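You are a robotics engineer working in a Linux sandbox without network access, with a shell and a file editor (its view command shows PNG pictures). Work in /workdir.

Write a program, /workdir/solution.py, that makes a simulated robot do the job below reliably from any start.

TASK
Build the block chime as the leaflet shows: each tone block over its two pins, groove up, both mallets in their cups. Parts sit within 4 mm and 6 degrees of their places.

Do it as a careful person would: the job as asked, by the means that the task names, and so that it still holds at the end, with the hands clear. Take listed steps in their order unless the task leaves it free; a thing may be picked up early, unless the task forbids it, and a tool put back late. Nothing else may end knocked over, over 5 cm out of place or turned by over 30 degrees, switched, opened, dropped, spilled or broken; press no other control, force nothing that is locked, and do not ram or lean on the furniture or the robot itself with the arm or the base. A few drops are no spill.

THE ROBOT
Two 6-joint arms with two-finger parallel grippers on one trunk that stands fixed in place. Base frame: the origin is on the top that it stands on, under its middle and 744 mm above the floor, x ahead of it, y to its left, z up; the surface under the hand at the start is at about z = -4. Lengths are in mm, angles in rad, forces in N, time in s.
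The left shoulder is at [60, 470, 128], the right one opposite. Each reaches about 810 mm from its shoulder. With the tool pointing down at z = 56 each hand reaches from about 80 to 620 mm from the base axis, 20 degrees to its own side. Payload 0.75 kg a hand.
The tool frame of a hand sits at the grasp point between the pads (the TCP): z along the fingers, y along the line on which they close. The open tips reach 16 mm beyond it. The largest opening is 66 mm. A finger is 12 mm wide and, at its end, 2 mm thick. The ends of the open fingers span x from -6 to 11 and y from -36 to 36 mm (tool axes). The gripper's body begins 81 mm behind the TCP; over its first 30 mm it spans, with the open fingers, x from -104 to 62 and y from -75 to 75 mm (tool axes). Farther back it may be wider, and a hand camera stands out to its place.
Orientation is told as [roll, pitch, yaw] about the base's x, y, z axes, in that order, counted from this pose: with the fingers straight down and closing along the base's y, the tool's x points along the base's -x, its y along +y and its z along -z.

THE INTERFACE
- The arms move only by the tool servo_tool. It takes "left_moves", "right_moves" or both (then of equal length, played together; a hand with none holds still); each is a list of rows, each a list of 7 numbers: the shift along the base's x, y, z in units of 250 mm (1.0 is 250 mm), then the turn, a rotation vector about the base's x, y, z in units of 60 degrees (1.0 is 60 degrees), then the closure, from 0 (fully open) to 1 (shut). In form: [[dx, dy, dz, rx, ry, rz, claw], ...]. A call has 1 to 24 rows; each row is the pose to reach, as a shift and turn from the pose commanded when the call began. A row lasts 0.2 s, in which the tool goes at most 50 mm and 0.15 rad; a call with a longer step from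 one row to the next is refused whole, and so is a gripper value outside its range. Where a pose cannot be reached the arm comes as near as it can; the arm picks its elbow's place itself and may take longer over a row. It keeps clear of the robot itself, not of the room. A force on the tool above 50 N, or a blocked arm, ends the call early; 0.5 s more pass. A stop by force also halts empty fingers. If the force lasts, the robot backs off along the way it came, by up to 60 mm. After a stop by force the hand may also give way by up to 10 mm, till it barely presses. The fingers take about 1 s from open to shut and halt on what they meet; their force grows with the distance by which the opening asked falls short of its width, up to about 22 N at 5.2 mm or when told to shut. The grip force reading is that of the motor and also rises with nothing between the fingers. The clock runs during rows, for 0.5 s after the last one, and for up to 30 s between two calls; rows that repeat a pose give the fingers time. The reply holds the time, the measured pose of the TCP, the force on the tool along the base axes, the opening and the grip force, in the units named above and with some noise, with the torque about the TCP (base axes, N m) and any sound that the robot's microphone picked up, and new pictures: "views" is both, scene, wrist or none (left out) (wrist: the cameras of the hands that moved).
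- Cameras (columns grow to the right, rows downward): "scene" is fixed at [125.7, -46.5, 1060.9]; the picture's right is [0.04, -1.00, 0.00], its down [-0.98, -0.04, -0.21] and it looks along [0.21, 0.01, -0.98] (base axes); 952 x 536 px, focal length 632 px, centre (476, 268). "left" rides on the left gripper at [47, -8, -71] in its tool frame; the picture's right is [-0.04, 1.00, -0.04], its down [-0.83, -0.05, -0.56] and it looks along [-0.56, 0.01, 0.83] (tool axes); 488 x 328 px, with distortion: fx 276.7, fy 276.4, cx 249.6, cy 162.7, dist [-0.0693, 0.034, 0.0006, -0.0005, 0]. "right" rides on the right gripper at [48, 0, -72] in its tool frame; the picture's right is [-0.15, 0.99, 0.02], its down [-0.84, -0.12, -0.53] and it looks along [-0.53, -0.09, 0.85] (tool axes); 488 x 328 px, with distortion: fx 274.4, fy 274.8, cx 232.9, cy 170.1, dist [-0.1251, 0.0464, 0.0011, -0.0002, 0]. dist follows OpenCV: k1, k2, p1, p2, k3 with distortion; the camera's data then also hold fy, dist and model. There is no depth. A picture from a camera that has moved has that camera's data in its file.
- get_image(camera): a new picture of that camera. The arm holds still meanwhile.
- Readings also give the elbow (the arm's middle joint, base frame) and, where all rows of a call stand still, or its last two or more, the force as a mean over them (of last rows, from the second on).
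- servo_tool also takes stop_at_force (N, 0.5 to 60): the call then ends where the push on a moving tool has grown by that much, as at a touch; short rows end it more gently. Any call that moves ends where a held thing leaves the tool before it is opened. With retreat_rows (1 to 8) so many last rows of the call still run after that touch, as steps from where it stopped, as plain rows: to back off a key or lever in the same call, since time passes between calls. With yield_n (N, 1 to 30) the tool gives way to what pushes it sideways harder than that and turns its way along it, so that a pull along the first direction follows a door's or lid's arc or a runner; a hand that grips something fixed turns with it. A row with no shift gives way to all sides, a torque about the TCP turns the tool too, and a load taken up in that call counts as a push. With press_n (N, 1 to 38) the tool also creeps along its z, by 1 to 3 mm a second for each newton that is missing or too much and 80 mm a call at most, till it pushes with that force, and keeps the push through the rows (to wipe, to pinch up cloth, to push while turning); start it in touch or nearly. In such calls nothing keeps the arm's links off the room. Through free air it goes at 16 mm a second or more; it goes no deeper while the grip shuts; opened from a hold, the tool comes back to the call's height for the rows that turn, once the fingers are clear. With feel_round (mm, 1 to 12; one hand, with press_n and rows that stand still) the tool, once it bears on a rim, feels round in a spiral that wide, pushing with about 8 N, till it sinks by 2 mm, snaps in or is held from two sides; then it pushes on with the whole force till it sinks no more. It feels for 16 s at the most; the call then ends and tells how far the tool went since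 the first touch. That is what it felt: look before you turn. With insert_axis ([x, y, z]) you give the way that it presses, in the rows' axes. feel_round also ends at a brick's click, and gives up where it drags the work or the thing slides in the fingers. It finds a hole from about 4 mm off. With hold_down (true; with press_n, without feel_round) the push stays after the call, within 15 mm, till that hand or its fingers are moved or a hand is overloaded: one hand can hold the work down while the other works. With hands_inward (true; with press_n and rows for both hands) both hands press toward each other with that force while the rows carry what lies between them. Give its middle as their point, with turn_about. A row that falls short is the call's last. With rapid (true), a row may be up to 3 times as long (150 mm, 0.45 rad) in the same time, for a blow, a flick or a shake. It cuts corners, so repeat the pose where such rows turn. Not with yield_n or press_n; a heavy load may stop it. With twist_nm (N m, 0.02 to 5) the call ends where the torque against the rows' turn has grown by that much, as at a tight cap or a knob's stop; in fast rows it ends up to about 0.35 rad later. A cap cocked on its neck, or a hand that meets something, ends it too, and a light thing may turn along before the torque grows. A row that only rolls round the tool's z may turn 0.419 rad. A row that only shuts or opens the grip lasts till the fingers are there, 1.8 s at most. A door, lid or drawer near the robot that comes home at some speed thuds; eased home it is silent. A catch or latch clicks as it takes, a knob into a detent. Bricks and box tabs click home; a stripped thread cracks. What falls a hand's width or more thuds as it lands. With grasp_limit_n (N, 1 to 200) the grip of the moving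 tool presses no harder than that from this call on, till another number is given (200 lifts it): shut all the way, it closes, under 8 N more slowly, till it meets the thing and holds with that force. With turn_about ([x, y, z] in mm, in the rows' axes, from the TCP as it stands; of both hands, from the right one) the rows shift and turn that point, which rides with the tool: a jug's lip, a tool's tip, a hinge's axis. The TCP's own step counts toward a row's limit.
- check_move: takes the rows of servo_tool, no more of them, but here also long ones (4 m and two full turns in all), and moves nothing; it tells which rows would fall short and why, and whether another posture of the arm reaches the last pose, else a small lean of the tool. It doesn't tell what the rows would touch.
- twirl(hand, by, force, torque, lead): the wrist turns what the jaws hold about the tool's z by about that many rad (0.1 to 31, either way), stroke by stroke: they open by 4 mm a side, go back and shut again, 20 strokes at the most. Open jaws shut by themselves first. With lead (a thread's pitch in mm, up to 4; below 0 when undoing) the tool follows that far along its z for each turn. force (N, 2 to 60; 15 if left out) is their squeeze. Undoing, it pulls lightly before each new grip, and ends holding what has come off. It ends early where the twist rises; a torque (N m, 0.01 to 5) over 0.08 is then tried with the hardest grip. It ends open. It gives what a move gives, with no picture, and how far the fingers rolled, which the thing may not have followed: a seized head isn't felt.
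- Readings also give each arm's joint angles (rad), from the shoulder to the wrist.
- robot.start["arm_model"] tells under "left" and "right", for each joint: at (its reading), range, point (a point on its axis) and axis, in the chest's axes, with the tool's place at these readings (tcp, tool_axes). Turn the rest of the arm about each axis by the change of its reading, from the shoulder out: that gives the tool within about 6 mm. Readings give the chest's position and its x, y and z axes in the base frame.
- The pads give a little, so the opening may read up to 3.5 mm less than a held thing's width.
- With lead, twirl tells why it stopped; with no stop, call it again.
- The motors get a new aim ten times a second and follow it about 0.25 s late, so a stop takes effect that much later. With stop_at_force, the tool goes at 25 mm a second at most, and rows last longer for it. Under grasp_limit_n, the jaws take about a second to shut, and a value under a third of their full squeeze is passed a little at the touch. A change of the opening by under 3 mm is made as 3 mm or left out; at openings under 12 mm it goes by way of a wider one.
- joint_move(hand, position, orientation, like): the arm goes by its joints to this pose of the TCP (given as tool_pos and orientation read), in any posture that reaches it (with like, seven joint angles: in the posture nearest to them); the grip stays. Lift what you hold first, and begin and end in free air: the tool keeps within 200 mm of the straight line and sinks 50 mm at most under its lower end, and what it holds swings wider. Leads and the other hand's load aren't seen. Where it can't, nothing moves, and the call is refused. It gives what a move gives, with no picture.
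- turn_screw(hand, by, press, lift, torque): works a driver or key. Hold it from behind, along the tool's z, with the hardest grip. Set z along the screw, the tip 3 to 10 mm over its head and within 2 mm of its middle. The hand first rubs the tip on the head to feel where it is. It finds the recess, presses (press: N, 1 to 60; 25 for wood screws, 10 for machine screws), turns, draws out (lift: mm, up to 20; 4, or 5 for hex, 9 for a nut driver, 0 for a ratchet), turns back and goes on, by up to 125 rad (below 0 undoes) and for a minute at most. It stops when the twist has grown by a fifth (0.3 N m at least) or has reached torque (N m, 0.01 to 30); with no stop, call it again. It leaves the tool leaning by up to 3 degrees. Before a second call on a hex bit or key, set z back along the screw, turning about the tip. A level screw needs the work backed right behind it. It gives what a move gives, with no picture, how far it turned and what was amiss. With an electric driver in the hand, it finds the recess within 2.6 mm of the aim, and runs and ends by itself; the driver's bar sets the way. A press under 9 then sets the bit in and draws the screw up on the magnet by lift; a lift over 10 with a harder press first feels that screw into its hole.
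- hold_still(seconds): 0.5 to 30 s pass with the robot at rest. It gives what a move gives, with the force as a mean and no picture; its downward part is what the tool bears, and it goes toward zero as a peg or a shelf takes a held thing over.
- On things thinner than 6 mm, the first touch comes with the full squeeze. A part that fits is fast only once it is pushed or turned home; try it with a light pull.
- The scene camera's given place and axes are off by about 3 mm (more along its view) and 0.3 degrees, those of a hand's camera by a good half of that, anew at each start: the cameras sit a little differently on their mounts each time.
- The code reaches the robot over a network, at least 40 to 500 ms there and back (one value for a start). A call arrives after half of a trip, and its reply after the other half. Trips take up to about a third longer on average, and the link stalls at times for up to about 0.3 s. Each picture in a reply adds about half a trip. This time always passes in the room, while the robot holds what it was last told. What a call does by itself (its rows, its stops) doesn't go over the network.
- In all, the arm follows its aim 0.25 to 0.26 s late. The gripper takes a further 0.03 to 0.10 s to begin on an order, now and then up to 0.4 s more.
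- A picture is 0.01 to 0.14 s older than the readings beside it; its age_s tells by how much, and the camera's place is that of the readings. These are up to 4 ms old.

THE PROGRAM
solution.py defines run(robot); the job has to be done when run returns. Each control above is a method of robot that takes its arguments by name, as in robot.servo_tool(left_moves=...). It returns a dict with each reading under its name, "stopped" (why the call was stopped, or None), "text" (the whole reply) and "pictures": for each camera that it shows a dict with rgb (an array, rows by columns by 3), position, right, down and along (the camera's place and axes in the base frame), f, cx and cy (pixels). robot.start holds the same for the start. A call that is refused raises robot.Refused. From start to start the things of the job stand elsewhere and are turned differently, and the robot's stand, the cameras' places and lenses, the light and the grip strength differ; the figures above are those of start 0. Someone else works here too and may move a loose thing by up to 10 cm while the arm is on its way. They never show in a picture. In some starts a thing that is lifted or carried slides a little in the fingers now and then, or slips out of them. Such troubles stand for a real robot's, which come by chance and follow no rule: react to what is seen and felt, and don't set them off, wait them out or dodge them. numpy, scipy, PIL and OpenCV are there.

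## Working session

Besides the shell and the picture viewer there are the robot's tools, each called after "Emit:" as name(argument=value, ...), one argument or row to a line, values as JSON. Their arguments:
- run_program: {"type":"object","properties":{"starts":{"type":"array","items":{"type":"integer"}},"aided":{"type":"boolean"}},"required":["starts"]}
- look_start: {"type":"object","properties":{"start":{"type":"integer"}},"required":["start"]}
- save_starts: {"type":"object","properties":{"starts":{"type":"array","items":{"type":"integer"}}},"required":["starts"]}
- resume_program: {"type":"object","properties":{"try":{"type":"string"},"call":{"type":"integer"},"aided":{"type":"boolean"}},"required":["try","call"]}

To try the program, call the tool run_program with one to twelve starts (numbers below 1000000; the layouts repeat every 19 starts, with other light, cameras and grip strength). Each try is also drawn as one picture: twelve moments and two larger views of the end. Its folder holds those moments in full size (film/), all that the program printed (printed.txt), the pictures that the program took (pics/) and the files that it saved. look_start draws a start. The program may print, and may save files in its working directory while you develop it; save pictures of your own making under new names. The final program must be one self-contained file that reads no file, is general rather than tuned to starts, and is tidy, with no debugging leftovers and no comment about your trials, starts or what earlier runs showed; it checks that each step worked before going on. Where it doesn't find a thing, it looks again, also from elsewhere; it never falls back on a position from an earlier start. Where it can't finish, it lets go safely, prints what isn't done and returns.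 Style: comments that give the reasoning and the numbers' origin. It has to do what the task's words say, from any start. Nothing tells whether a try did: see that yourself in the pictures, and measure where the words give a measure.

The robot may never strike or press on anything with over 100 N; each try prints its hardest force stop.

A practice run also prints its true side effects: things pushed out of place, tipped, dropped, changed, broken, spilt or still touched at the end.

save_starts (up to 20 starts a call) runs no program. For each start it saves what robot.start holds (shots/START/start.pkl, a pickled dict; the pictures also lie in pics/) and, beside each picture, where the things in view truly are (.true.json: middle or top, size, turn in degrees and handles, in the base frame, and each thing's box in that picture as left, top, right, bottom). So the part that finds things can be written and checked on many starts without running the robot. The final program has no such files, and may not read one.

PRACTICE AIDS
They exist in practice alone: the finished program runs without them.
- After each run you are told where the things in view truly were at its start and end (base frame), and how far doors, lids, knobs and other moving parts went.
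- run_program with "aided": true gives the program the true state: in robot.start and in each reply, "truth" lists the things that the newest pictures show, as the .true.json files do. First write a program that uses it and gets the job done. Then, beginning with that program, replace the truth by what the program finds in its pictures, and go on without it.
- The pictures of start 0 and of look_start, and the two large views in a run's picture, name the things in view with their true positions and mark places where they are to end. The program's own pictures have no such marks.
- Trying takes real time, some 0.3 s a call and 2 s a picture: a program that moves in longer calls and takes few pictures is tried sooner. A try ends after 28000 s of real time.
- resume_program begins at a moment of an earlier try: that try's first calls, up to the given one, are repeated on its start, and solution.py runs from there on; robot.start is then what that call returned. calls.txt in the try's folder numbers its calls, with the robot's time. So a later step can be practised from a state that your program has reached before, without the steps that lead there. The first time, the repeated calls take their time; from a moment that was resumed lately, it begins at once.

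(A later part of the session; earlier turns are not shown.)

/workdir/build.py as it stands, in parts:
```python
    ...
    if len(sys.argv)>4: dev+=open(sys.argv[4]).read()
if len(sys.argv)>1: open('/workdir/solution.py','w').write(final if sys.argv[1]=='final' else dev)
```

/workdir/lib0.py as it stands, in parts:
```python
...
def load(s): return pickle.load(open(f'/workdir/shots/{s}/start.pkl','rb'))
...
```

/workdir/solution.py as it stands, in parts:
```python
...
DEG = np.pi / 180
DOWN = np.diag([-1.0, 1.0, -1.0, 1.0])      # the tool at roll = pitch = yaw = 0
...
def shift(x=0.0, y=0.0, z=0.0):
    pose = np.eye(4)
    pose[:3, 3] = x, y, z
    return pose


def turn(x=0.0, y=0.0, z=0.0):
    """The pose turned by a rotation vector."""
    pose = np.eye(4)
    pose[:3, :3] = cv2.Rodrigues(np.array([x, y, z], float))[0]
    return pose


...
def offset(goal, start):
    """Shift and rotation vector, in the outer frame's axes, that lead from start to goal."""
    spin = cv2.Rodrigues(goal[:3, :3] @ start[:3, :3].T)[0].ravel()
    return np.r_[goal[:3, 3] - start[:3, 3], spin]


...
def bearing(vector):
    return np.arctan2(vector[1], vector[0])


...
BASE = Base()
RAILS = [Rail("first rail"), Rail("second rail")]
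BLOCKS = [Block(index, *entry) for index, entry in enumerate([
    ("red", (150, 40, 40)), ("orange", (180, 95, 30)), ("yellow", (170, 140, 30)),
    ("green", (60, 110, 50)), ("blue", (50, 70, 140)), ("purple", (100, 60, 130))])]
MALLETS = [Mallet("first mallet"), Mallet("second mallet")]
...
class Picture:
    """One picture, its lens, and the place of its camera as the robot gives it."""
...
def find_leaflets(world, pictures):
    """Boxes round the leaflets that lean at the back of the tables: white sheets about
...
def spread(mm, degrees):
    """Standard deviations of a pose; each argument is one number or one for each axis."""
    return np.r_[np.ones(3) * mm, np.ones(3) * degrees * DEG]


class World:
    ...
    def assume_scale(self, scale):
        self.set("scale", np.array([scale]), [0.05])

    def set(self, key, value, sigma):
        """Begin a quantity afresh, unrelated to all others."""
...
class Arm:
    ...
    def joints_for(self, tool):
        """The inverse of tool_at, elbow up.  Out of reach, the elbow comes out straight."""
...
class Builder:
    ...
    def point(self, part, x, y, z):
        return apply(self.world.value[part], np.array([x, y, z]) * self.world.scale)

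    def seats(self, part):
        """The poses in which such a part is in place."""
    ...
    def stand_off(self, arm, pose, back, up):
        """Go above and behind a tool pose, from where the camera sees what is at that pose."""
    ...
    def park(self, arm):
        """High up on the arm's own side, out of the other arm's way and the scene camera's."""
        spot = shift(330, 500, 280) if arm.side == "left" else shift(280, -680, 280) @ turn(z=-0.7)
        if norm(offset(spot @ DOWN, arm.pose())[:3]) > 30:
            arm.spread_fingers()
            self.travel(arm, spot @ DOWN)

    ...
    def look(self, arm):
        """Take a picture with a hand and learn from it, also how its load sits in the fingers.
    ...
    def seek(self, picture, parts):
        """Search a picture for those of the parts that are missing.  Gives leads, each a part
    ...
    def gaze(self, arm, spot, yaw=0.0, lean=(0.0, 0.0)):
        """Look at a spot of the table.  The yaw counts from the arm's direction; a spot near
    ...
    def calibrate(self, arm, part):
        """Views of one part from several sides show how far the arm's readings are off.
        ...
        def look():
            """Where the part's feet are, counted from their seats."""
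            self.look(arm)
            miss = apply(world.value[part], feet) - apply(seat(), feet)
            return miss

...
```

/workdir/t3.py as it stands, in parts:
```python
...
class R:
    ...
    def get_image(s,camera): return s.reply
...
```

View /workdir/v/m2.png

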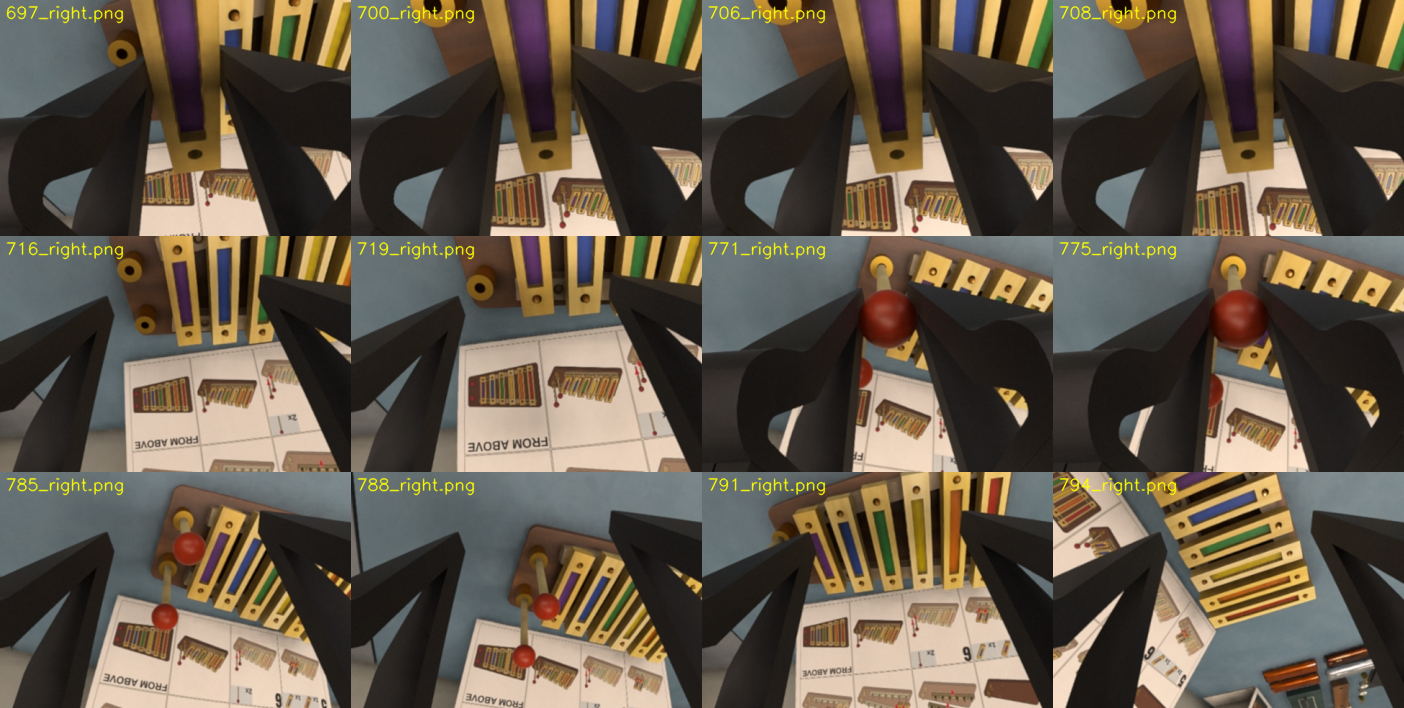

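```bash
cd /workdir && grep -n "^class World" -A120 src/b_see.py | sed -n 1,175p; sed -n 140,164p src/d_job.py; tail -3 runs/052_start271/calls.txt; grep -n "def call\|def take\|def read\|def note" -A14 src/c_arm.py | head -70; grep -n "    def " src/c_arm.py
```

```text
216:class World:
217-    """A Kalman filter over the kit's scale, the table's height, the errors of the cameras
218-    and arms, and the poses of the parts."""
219-
220-    def __init__(self):
221-        self.value, self.rows, self.cov = {}, {}, np.zeros((0, 0))
222-        self.known = []         # the parts whose place is known
223-        self.arms = {}
224-        self.assume_scale(1.0)
225-        self.set("stand", np.array([0.0, 0.0, 4.0]), [0.1, 0.1, 6])
226-        self.set("scene", np.eye(4), spread((4, 4, 10), 0.4))
227-        for part in PARTS:
228-            self.set(part, np.eye(4), np.ones(6))
229-        self.shake()
230-
231-    @property
232-    def scale(self):
233-        return self.value["scale"][0]
234-
235-    def assume_scale(self, scale):
236-        self.set("scale", np.array([scale]), [0.05])
237-
238-    def set(self, key, value, sigma):
239-        """Begin a quantity afresh, unrelated to all others."""
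240-        if key not in self.rows:
241-            self.rows[key] = len(self.cov) + np.arange(len(sigma))
242-            self.cov = np.pad(self.cov, (0, len(sigma)))
243-        rows = self.rows[key]
244-        self.value[key] = value
245-        self.cov[rows, :] = self.cov[:, rows] = 0
246-        self.loosen(key, sigma)
247-
248-    def loosen(self, key, sigma):
249-        self.cov[self.rows[key], self.rows[key]] += np.square(sigma)
250-
251-    def loosen_together(self, parts, mm, degrees):
252-        """These parts may have slid over the table as one piece."""
253-        motion = np.zeros((len(self.cov), 3))
254-        for part in parts:
255-            x, y = self.value[part][:2, 3] - self.value[parts[0]][:2, 3]
256-            motion[self.rows[part][[0, 1, 5]]] = [(1, 0, -y), (0, 1, x), (0, 0, 1)]
257-        motion *= (mm, mm, degrees * DEG)
258-        self.cov += motion @ motion.T
259-
260-    def shake(self):
261-        """Allow each picture a small error of its own: what the model of an arm leaves out."""
262-        self.set("shake", np.eye(4), spread(0.2, 0.05))
263-
264-    def suppose(self, picture, part, pose, sigma, tool=None):
265-        """Enter a part at a pose that was worked out from this picture's camera, and so shares
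266-        the camera's errors.  If a tool holds it, `sigma` is along that tool's axes; if not,
267-        its height is given, and the errors slide it along the line of sight."""
268-        self.set(part, pose, sigma)
269-        rows, mixing, shared = self.rows[part], np.eye(len(self.cov)), self.camera_slopes(picture)
270-        sight = pose[:3, 3] - self.camera(picture)[:3, 3]
271-        shared[:3] += np.cross(shared[3:].T, sight).T
272-        if tool is None:
273-            rise = -shared[2]
274-            rise[self.rows["scale"]] += pose[2, 3] / self.scale
275-            mixing[rows[:3], rows[2]] = sight / min(sight[2], -20)
276-            shared[:3] += np.outer(mixing[rows[:3], rows[2]], rise)
277-            shared[3:5] = 0
278-        else:
279-            mixing[np.ix_(rows, rows)] = np.kron(np.eye(2), tool[:3, :3])
280-        mixing[rows] += shared
281-        self.cov = mixing @ self.cov @ mixing.T
282-        if part not in self.known:
283-            self.known.append(part)
284-
285-    def forget(self, part):
286-        if part in self.known:
287-            self.known.remove(part)
288-
289-    def stepped(self, step, keys):
290-        """The values after a step in the filter's coordinates."""
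291-        value = dict(self.value)
292-        for key in keys:
293-            old, change = value[key], step[self.rows[key]]
294-            value[key] = nudge(old, change) if old.ndim == 2 else old + change
295-        return value
296-
297-    def camera(self, picture, value=None):
298-        """Where the picture was really taken from."""
299-        value = value or self.value
300-        if picture.camera == "scene":
301-            return shift(*value["stand"]) @ picture.pose @ value["scene"] @ value["shake"]
302-        return self.arms[picture.camera].camera(picture.pose, value) @ value["shake"]
303-
304-    def camera_slopes(self, picture):
305-        """How the camera's pose changes with each of the filter's coordinates."""
306-        keys = ["scene"] if picture.camera == "scene" else self.arms[picture.camera].keys
307-        here, slopes = self.camera(picture), np.zeros((6, len(self.cov)))
308-        for key in keys + ["stand", "shake"]:
309-            for row in self.rows[key]:
310-                value = self.stepped(1e-3 * (np.arange(len(self.cov)) == row), [key])
311-                slopes[:, row] = offset(self.camera(picture, value), here) / 1e-3
312-        return slopes
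313-
314-    def expected_edges(self, picture, value, parts):
315-        """The edge points of these parts that the picture should show: the index of the part,
316-        the point in its frame, whether its edge runs across the part, whether that edge is
317-        a bold one, its pixel, the edge's normal there and the step in colour across it."""
318-        scale, from_world = value["scale"][0], inv(self.camera(picture, value))
319-        drawn, found = [], []
320-        for part in self.known:
321-            pose = from_world @ value[part]
322-            shape = Shape(inv(pose)[:3, 3] / scale, value[part][2, :3],
323-                          any(arm.part is part for arm in self.arms.values()))
324-            part.draw(shape)
325-            edges = np.vstack(shape.edges)
326-            points = apply(pose, edges[:, :3] * scale)
327-            pixels = picture.project(points)
328-            shown = picture.shows(pixels)
329-            if shown.any():
330-                drawn.append((shape, pose, pixels.min(0) - 40, pixels.max(0) + 40))
331-            if part in parts:
332-                ahead = picture.project(points + 0.1 * edges[:, 3:] @ pose[:3, :3].T) - pixels
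333-                found.append(np.c_[np.full(len(edges), parts.index(part)), edges[:, :4], points,
334-                                   pixels, ahead[:, 1], -ahead[:, 0]][shown])
335-        found = np.vstack(found)
336-        owner, local, along, points, pixels, normals = np.hsplit(found, [1, 4, 5, 8, 10])
    def travel(self, arm, *goals):
        """Go to the first of these poses that the arm can get to."""
        for goal in goals:
            for path in itertools.islice(self.ways(arm, goal), 3):
                if arm.allows(path):
                    DBG.log('  travel', arm.side, DBG.P(goal @ DOWN), *DBG.routes[id(path)])  #DBG
                    return arm.follow(path)
        raise Setback(f"the {arm.side} arm found no way")

    def stand_off(self, arm, pose, back, up):
        """Go above and behind a tool pose, from where the camera sees what is at that pose."""
        hull, boxes = self.hull(arm), self.obstacles(arm, arm.part)
        behind = pose[:2, 0] / norm(pose[:2, 0])
        options = [arm.drawn_in(shift(*behind * distance) @ withdrawn(pose, up + rise), 0.45)
                   for rise in (0, 30, 60, 100) for distance in dict.fromkeys([back, back / 2, 0])]
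        self.travel(arm, *sorted(options, key=lambda option: (
            not arm.reaches(option), -clearance(apply(option, hull), boxes, 14))))

    def park(self, arm):
        """High up on the arm's own side, out of the other arm's way and the scene camera's."""
        spot = shift(330, 500, 280) if arm.side == "left" else shift(280, -680, 280) @ turn(z=-0.7)
        if norm(offset(spot @ DOWN, arm.pose())[:3]) > 30:
            arm.spread_fingers()
            self.travel(arm, spot @ DOWN)

517 774.8 s check_move
518 780.4 s servo_tool
519 782.0 s servo_tool
62:    def reading_for(self, pose):
63-        value = self.world.value
64-        moved = shift(*-value["stand"] - value[self.side, "shoulder"]) @ pose
65-        return self.joints_for(moved) - value[self.side, "joints"]
66-
67-    def camera(self, given, value):
68-        reading = self.joints_for(given @ inv(self.given_mount))
69-        return self.pose(reading, value) @ value[self.side, "mount"]
70-
71-    def reaches(self, pose):
72-        joints = self.reading_for(pose)
73-        return bool(((joints > LOWEST) & (joints < HIGHEST)).all())
74-
75-    def drawn_in(self, pose, bend=0.29):
76-        """The pose, moved level towards the shoulder till the elbow is bent by so much and the
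17:    def __init__(self, robot, side, world):
40:    def tool_at(self, joints):
46:    def joints_for(self, tool):
57:    def pose(self, reading=None, value=None):
62:    def reading_for(self, pose):
67:    def camera(self, given, value):
71:    def reaches(self, pose):
75:    def drawn_in(self, pose, bend=0.29):
86:    def swing(self, start, goal):
89:        def polar(pose):
104:    def rows(self, commands):
114:    def send(self, commands):
134:    def follow(self, path, touching=False):
154:    def move(self, goal, touching=False):
160:    def lower(self, goal):
168:    def grip(self, opening):
172:    def spread_fingers(self):
177:    def grips(self, width):
181:    def still_holds(self):
187:    def allows(self, path):
194:    def can_descend_to(self, goal):
198:    def boxes(self):
205:    def picture(self):
```

```bash
cd /workdir && sed -n 114,133p src/c_arm.py; sed -n 205,215p src/c_arm.py; grep -n "def search" -A45 src/b_see.py
```

```text
    def send(self, commands):
        steps = [self.command]
        for pose in commands:
            last, step = steps[-1], offset(pose, steps[-1])
            count = int(max(norm(step[:3]) / 48, norm(step[3:]) / 0.145)) + 1
            steps += [nudge(last, step * (i + 1) / count) for i in range(count)]
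        for first in range(1, len(steps), 24):
            batch = steps[first:first + 24]
            reply = self.robot.servo_tool(**self.rows(batch))
            roll, pitch, yaw = reply[self.side + "_orientation"]
            tool = (shift(*reply[self.side + "_tool_pos"])
                    @ turn(z=yaw) @ turn(y=pitch) @ turn(x=roll) @ DOWN)
            self.reading, self.gap = self.joints_for(tool), reply[self.side + "_finger_gap"]
            self.command, self.force = batch[-1], np.array(reply[self.side + "_wrist_force"])
            if reply["stopped"] or "out of reach" in reply["text"]:     # the call ended early
                self.command, self.heading = tool, np.zeros(6)
                raise Setback(f"the {self.side} arm {reply['stopped'] or 'fell short'}")
            if self.part and self.gap < self.width / 2:
                raise Setback(f"the {self.part.name} slipped out of the fingers")

    def picture(self):
        picture = Picture(self.side, self.robot.get_image(camera=self.side)["pictures"][self.side])
        picture.mask_fingers(self.world.value[self.side, "mount"], self.gap)
        self.reading = self.joints_for(picture.pose @ inv(self.given_mount))
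        # The errors change a little with posture and load, so the offsets may drift.
        self.world.loosen((self.side, "joints"), np.full(6, 0.01 * DEG))
        self.world.loosen((self.side, "shoulder"), np.full(3, 0.05))
        return picture


# -------------------------------------------------------------------------- clearances
457:    def search(self, picture, part, guesses, taken, along=()):
458-        """Take over the guess at a part's pose that the picture bears out best, outside the
459-        boxes `taken`.  Each guess is a pose and its uncertainty; the parts `along` would have
460-        moved with it.  Gives whether it was found, and the places worth a better look."""
461-        before, best, leads = (self.value, self.cov, self.known), None, []
462-        # The shares of edges that must be found, and that end the search.  Round things are
463-        # faint on their shaded side.
464-        needed, enough = (0.5, 0.5) if part in MALLETS else (0.68, 0.9)
465-        for pose, sigma in guesses:
466-            self.value, self.cov, self.known = (state.copy() for state in before)
467-            if along:
468-                motion = pose @ inv(self.value[part])
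469-                self.value.update({other: motion @ self.value[other] for other in (part, *along)})
470-                self.loosen_together([part, *along], sigma[0], sigma[5] / DEG)
471-            else:
472-                self.suppose(picture, part, pose, sigma)
473-            step, cov, sightings = self.match(picture, [part, *along])
474-            value, sighting = self.stepped(step, self.rows), sightings[part]
475-            DBG.cand(part, pose, value, sighting)  #DBG
476-            place = middle_of(part, value)
477-            buried = min(place[2], clearance(place[None], taken)) < 5
478-            share = min(sighting.worst, sightings.get(BASE, sighting).worst)
479-            if (share < needed or not sighting.confirmed or buried
480-                    or self.mistaken(picture, part, value)):
481-                continue
482-            # A ball must be red, as round things abound.  Anything else must show both its
483-            # ends, though for the tapering base one end and two whole edges will do.
484-            if (picture.red_at(apply(inv(self.camera(picture, value)), place)) if part in MALLETS
485-                    else len(sighting.shares) + (part is BASE and sighting.hits > 70) >= 2):
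486-                best, needed = (value, cov, self.known), share + 0.07
487-                if share > enough:
488-                    break
489-            elif share > 0.8 and part not in MALLETS:
490-                leads.append(place[:2])
491-        self.value, self.cov, self.known = best or before
492-        return (True, [self.value[part][:2, 3]]) if best else (False, leads)
493-
494-
495-class Sighting:
496-    """How well a picture bears out the bold edges expected of one part.  A bar slid along
497-    itself, or one of another length, still fits at its long sides, so the edges that run
498-    across it are also judged on their own, for each `end` (-1 or 1) of it; an end with few
499-    points in sight gets the benefit of the doubt."""
500-
501-    def __init__(self, agrees, end):
502-        self.count, self.hits = len(agrees), int(agrees.sum())
```

```bash
cd /workdir && cat > mk_inspect.py <<'EOF'
"""mk_inspect.py START: a look-only solution.py that measures the finished chime (for resume_program)."""
import sys,pickle,base64,zlib,numpy as np
n=sys.argv[1]
start=pickle.load(open(f'shots/{n}/start.pkl','rb'))
start=dict(start,pictures={k:dict(p,rgb=np.zeros((9,9,3),np.uint8)) for k,p in start['pictures'].items()})
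line=next(l for l in open('/tmp/t052.txt') if l.startswith(n)).replace(';',' ').split()[1:]
open('solution.py','w').write(open('old/final_052.py').read()+f'''
FIRST = {base64.b64encode(zlib.compress(pickle.dumps(start)))!r}
END = np.array({line}, float).reshape(11, 4)
def run(robot):
    import pickle, base64, zlib
    np.set_printoptions(precision=1, suppress=True)
    now = robot.hold_still(seconds=0.5)
    class R:
        start = pickle.loads(zlib.decompress(base64.b64decode(FIRST)))
        def __getattr__(s, k): return getattr(robot, k)
    b = Builder(R()); w = b.world
    for a in b.arms:
        r, p, y = now[a.side + "_orientation"]
        a.command = shift(*now[a.side + "_tool_pos"]) @ turn(z=y) @ turn(y=p) @ turn(x=r) @ DOWN
        a.reading = a.joints_for(a.command)
    reply = robot.get_image(camera="scene")
    for t in reply.get("truth", []):
        if t["name"] in ("mallet", "chime base"): print(t)
        if t["name"] == "chime base": base = t
    w.assume_scale(base["size"][0] / 299.3)
    w.value["stand"] = np.array([0, 0, -base["foot_top_z"][0]])
    b.leaflets = find_leaflets(w, [Picture("scene", reply["pictures"]["scene"])] * 2)
    def put(part, pose, sigma):
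        w.set(part, pose, sigma); w.known.append(part)
    put(BASE, shift(*END[0, :2]) @ turn(z=END[0, 3] * DEG), spread((1, 1, .05), (.02, .02, .5)))
    for i, r in enumerate(RAILS): put(r, b.seats(r)[i], spread((1.5, 1.5, .2), (.2, .1, .6)))
    for r in BLOCKS: put(r, b.seats(r)[0], spread((2, 2, .3), (.3, .1, 1)))
    for i, r in enumerate(MALLETS): put(r, b.seats(r)[i], spread((6, 6, 1), 1))
    arm = b.arms[0]
    picture = b.gaze(arm, w.value[BASE][:2, 3])
    b.seek(picture, [BASE])
    b.calibrate(arm, BASE)
    cups = b.point(BASE, 131, 0, 0)
    for yaw, lean in [(0, (0, 0)), (-0.9, (0.25, 0)), (0, (0, -0.3)), (0.9, (-0.25, 0)), (0.5, (0, -0.2)), (-0.5, (0, -0.2))]:
        view = shift(*cups[:2]) @ turn(z=bearing(cups[:2] - arm.shoulder[:2]) + yaw) @ shift(-50) @ turn(*lean) @ shift(z=255) @ DOWN
        b.stand_off(arm, view, 0, 0)
        seen = b.look(arm)[1]
        print(len(seen), BASE in seen, [m in seen for m in MALLETS], "scale %.3f" % w.scale, "ball off the cup's axis", [offset(w.value[m], b.seats(m)[i])[:3] for i, m in enumerate(MALLETS)])
    for part, x, y in [(RAILS[0], -15, -55), (RAILS[1], -15, 55)] + [(k, 40 * k.index - 115, 0) for k in BLOCKS]:
        print(part.name, "%.1f" % norm((w.value[part][:3, 3] - b.point(BASE, x, y, 0))[:2]))
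    b.park(arm)
''')
EOF
python mk_inspect.py 285 && python -m py_compile solution.py && echo ok
```

```text
ok
```

Emit:
resume_program(
  try="052_start285",
  call=752,
  aided=true,
)

```text
start 285: the program ran to its end; ended at 900 s after 39 calls; force stops 0; side effects: none; picture: runs/054_start285/film.png
truly, at the start (base frame, mm): chime base middle [455.0, -114.0, 19.0], turned -85.0 degrees; pinned rail middle [233.0, -146.0, 18.0], turned -82.0 degrees; pinned rail middle [284.0, -23.0, 18.0], turned -92.0 degrees; red grooved tone block middle [487.0, -335.0, 5.0], turned -151.0 degrees; orange grooved tone block middle [188.0, 158.0, 5.0], turned -165.0 degrees; yellow grooved tone block middle [433.0, -438.0, 5.0], turned 0.0 degrees; green grooved tone block middle [427.0, 88.0, 5.0], turned 0.0 degrees; blue grooved tone block middle [75.0, -317.0, 5.0], turned 141.0 degrees; purple grooved tone block middle [558.0, 210.0, 5.0], turned -17.0 degrees; mallet middle [287.0, -331.0, 72.0], turned -84.0 degrees; mallet middle [291.0, -399.0, 72.0], turned -84.0 degrees; slim dark foil packet middle [245.0, 303.0, 6.0], turned 6.0 degrees; slim copper foil packet middle [414.0, 320.0, 6.0], turned 6.0 degrees; slim silver foil packet middle [237.0, 383.0, 6.0], turned 6.0 degrees; slim copper foil packet middle [406.0, 399.0, 6.0], turned 6.0 degrees; leaflet middle [659.0, -94.0, 120.0], turned -84.0 degrees
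truly, at the end (base frame, mm): chime base middle [455.0, -114.0, 19.0], turned -85.0 degrees; pinned rail middle [396.0, -104.0, 35.0], turned -78.0 degrees; pinned rail middle [509.0, -94.0, 35.0], turned -92.0 degrees; red grooved tone block middle [444.0, 4.0, 44.0], turned -175.0 degrees; orange grooved tone block middle [448.0, -37.0, 44.0], turned 5.0 degrees; yellow grooved tone block middle [450.0, -79.0, 44.0], turned 5.0 degrees; green grooved tone block middle [453.0, -121.0, 44.0], turned 5.0 degrees; blue grooved tone block middle [457.0, -162.0, 44.0], turned -175.0 degrees; purple grooved tone block middle [461.0, -202.0, 44.0], turned 5.0 degrees; mallet middle [494.0, -248.0, 84.0], turned -85.0 degrees; mallet middle [433.0, -253.0, 84.0], turned -85.0 degrees; short divider middle [314.0, -645.0, 16.0], turned -84.0 degrees; short divider middle [348.0, -641.0, 16.0], turned -84.0 degrees; short divider middle [382.0, -638.0, 16.0], turned -84.0 degrees; press base middle [374.0, 572.0, 94.0], turned -84.0 degrees; press beam middle [260.0, 561.0, 7.0], turned -84.0 degrees
{'name': 'chime base', 'centre': [455.0, -114.0, 19.0], 'size': [311.0, 188.0, 46.0], 'yaw': -85.0, 'tilt': 0, 'foot_top_z': [-4.0, 41.0]}
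{'name': 'mallet', 'centre': [494.0, -248.0, 84.0], 'size': [23.0, 23.0, 142.0], 'yaw': -85.0, 'tilt': 2, 'foot_top_z': [12.0, 155.0]}
{'name': 'mallet', 'centre': [433.0, -253.0, 84.0], 'size': [23.0, 23.0, 142.0], 'yaw': -85.0, 'tilt': 2, 'foot_top_z': [12.0, 155.0]}
7 True [True, True] scale 1.039 ball off the cup's axis [array([-4.3, -1.5,  0.5]), array([-4.4, -1.7,  0.1])]
6 True [True, True] scale 1.039 ball off the cup's axis [array([-4.4, -1.6,  0.6]), array([-4.1, -1.6, -0.3])]
7 True [True, True] scale 1.040 ball off the cup's axis [array([-4.2, -1.6,  0.1]), array([-4.1, -1.3, -0.1])]
9 True [True, True] scale 1.040 ball off the cup's axis [array([-4.2, -1.6,  0.3]), array([-4. , -1.4, -0.1])]
9 True [True, True] scale 1.040 ball off the cup's axis [array([-4.3, -1.3,  0.4]), array([-4.1, -1.2, -0.2])]
8 True [True, True] scale 1.039 ball off the cup's axis [array([-4. , -1.7,  0.1]), array([-4.1, -1.7,  0.1])]
first rail 1.1
second rail 0.9
red block 1.2
orange block 1.0
yellow block 1.7
green block 2.3
blue block 2.6
purple block 0.9
```

```bash
cd /workdir && python mk_inspect.py 271 && python -m py_compile solution.py && echo ok
```

```text
ok
```

Emit:
resume_program(
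  try="052_start271",
  call=519,
  aided=true,
)

```text
start 271: the program ran to its end; ended at 846 s after 38 calls; force stops 0; side effects: none; picture: runs/055_start271/film.png
truly, at the start (base frame, mm): chime base middle [446.0, -269.0, 21.0], turned -87.0 degrees; pinned rail middle [176.0, -258.0, 20.0], turned -64.0 degrees; pinned rail middle [279.0, -195.0, 20.0], turned -80.0 degrees; red grooved tone block middle [288.0, -552.0, 7.0], turned -170.0 degrees; orange grooved tone block middle [484.0, 47.0, 7.0], turned 0.0 degrees; yellow grooved tone block middle [503.0, -537.0, 7.0], turned -2.0 degrees; green grooved tone block middle [466.0, -36.0, 7.0], turned -6.0 degrees; blue grooved tone block middle [438.0, -476.0, 7.0], turned 9.0 degrees; purple grooved tone block middle [377.0, 116.0, 7.0], turned 180.0 degrees; mallet middle [306.0, -432.0, 76.0], turned -83.0 degrees; mallet middle [314.0, -501.0, 76.0], turned -83.0 degrees; press base middle [374.0, 474.0, 95.0], turned -83.0 degrees; leaflet middle [591.0, 499.0, 122.0], turned -83.0 degrees; press beam middle [259.0, 460.0, 7.0], turned -83.0 degrees; slim copper foil packet middle [409.0, 301.0, 7.0], turned 7.0 degrees; wing nut middle [191.0, 353.0, 9.0], turned -83.0 degrees
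truly, at the end (base frame, mm): chime base middle [446.0, -269.0, 21.0], turned -87.0 degrees; pinned rail middle [387.0, -257.0, 37.0], turned -79.0 degrees; pinned rail middle [505.0, -250.0, 37.0], turned -94.0 degrees; red grooved tone block middle [440.0, -146.0, 46.0], turned 4.0 degrees; orange grooved tone block middle [443.0, -190.0, 46.0], turned 3.0 degrees; yellow grooved tone block middle [446.0, -233.0, 46.0], turned 3.0 degrees; green grooved tone block middle [448.0, -275.0, 46.0], turned 4.0 degrees; blue grooved tone block middle [450.0, -319.0, 46.0], turned 4.0 degrees; purple grooved tone block middle [451.0, -362.0, 46.0], turned -177.0 degrees; mallet middle [420.0, -413.0, 88.0], turned -82.0 degrees; mallet middle [489.0, -407.0, 88.0], turned -81.0 degrees; short divider middle [335.0, -744.0, 17.0], turned -83.0 degrees; short divider middle [370.0, -740.0, 17.0], turned -83.0 degrees; press base middle [374.0, 474.0, 95.0], turned -83.0 degrees; short divider middle [405.0, -736.0, 17.0], turned -83.0 degrees; press beam middle [259.0, 460.0, 7.0], turned -83.0 degrees
{'name': 'chime base', 'centre': [446.0, -269.0, 21.0], 'size': [323.0, 195.0, 47.0], 'yaw': -87.0, 'tilt': 0, 'foot_top_z': [-3.0, 44.0]}
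{'name': 'mallet', 'centre': [420.0, -413.0, 88.0], 'size': [24.0, 24.0, 147.0], 'yaw': -82.0, 'tilt': 3, 'foot_top_z': [14.0, 162.0]}
{'name': 'mallet', 'centre': [489.0, -407.0, 88.0], 'size': [24.0, 24.0, 147.0], 'yaw': -81.0, 'tilt': 2, 'foot_top_z': [14.0, 162.0]}
9 True [True, True] scale 1.078 ball off the cup's axis [array([-5.1, -1.9,  0.8]), array([5. , 1.5, 0.4])]
4 True [True, False] scale 1.078 ball off the cup's axis [array([-5.3, -1.9,  1. ]), array([5. , 1.6, 0.5])]
9 True [True, True] scale 1.078 ball off the cup's axis [array([-5. , -2. ,  0.7]), array([5. , 1.8, 0.6])]
8 True [True, False] scale 1.078 ball off the cup's axis [array([-5.2, -1.9,  1. ]), array([4.8, 1.7, 0.6])]
8 True [True, True] scale 1.078 ball off the cup's axis [array([-5.3, -1.9,  1.1]), array([4.8, 1.8, 0.8])]
8 True [True, True] scale 1.078 ball off the cup's axis [array([-5. , -2. ,  0.6]), array([4.9, 1.5, 0.7])]
first rail 1.0
second rail 1.0
red block 1.4
orange block 2.5
yellow block 2.1
green block 1.7
blue block 1.7
purple block 1.3
```

```bash
cd /workdir && cp old/final_052.py solution.py && cmp solution.py runs/052_start285/solution.py && cmp solution.py runs/052_start271/solution.py && python -m py_compile solution.py && echo "restored, identical to the tried program"; grep -c -E "DBG|truth|open\(|pickle" solution.py; wc -l solution.py; tail -4 solution.py
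```

```text
restored, identical to the tried program
0
1919 solution.py


def run(robot):
    Builder(robot).build()
```

```bash
cd /workdir && for d in runs/052_*; do cmp solution.py $d/solution.py || echo "differs: $d"; done; python -m py_compile solution.py && echo "checked"; grep -h Setback runs/052_*/printed.txt | sort | uniq -c; grep -l "mallet is not seen" runs/052_*/printed.txt | wc -l
```

```text
checked
      3 Setback: the first mallet is not seen to sit true in its place.
      1 Setback: the red block is not seen to sit true in its place.
      1 Setback: the red block was not found.
      1 Setback: the right arm stopped in row 16 (right hand): the held thing left the tool; the commanded pose is now the measured one.
      3 Setback: the second mallet is not seen to sit true in its place.
5
```

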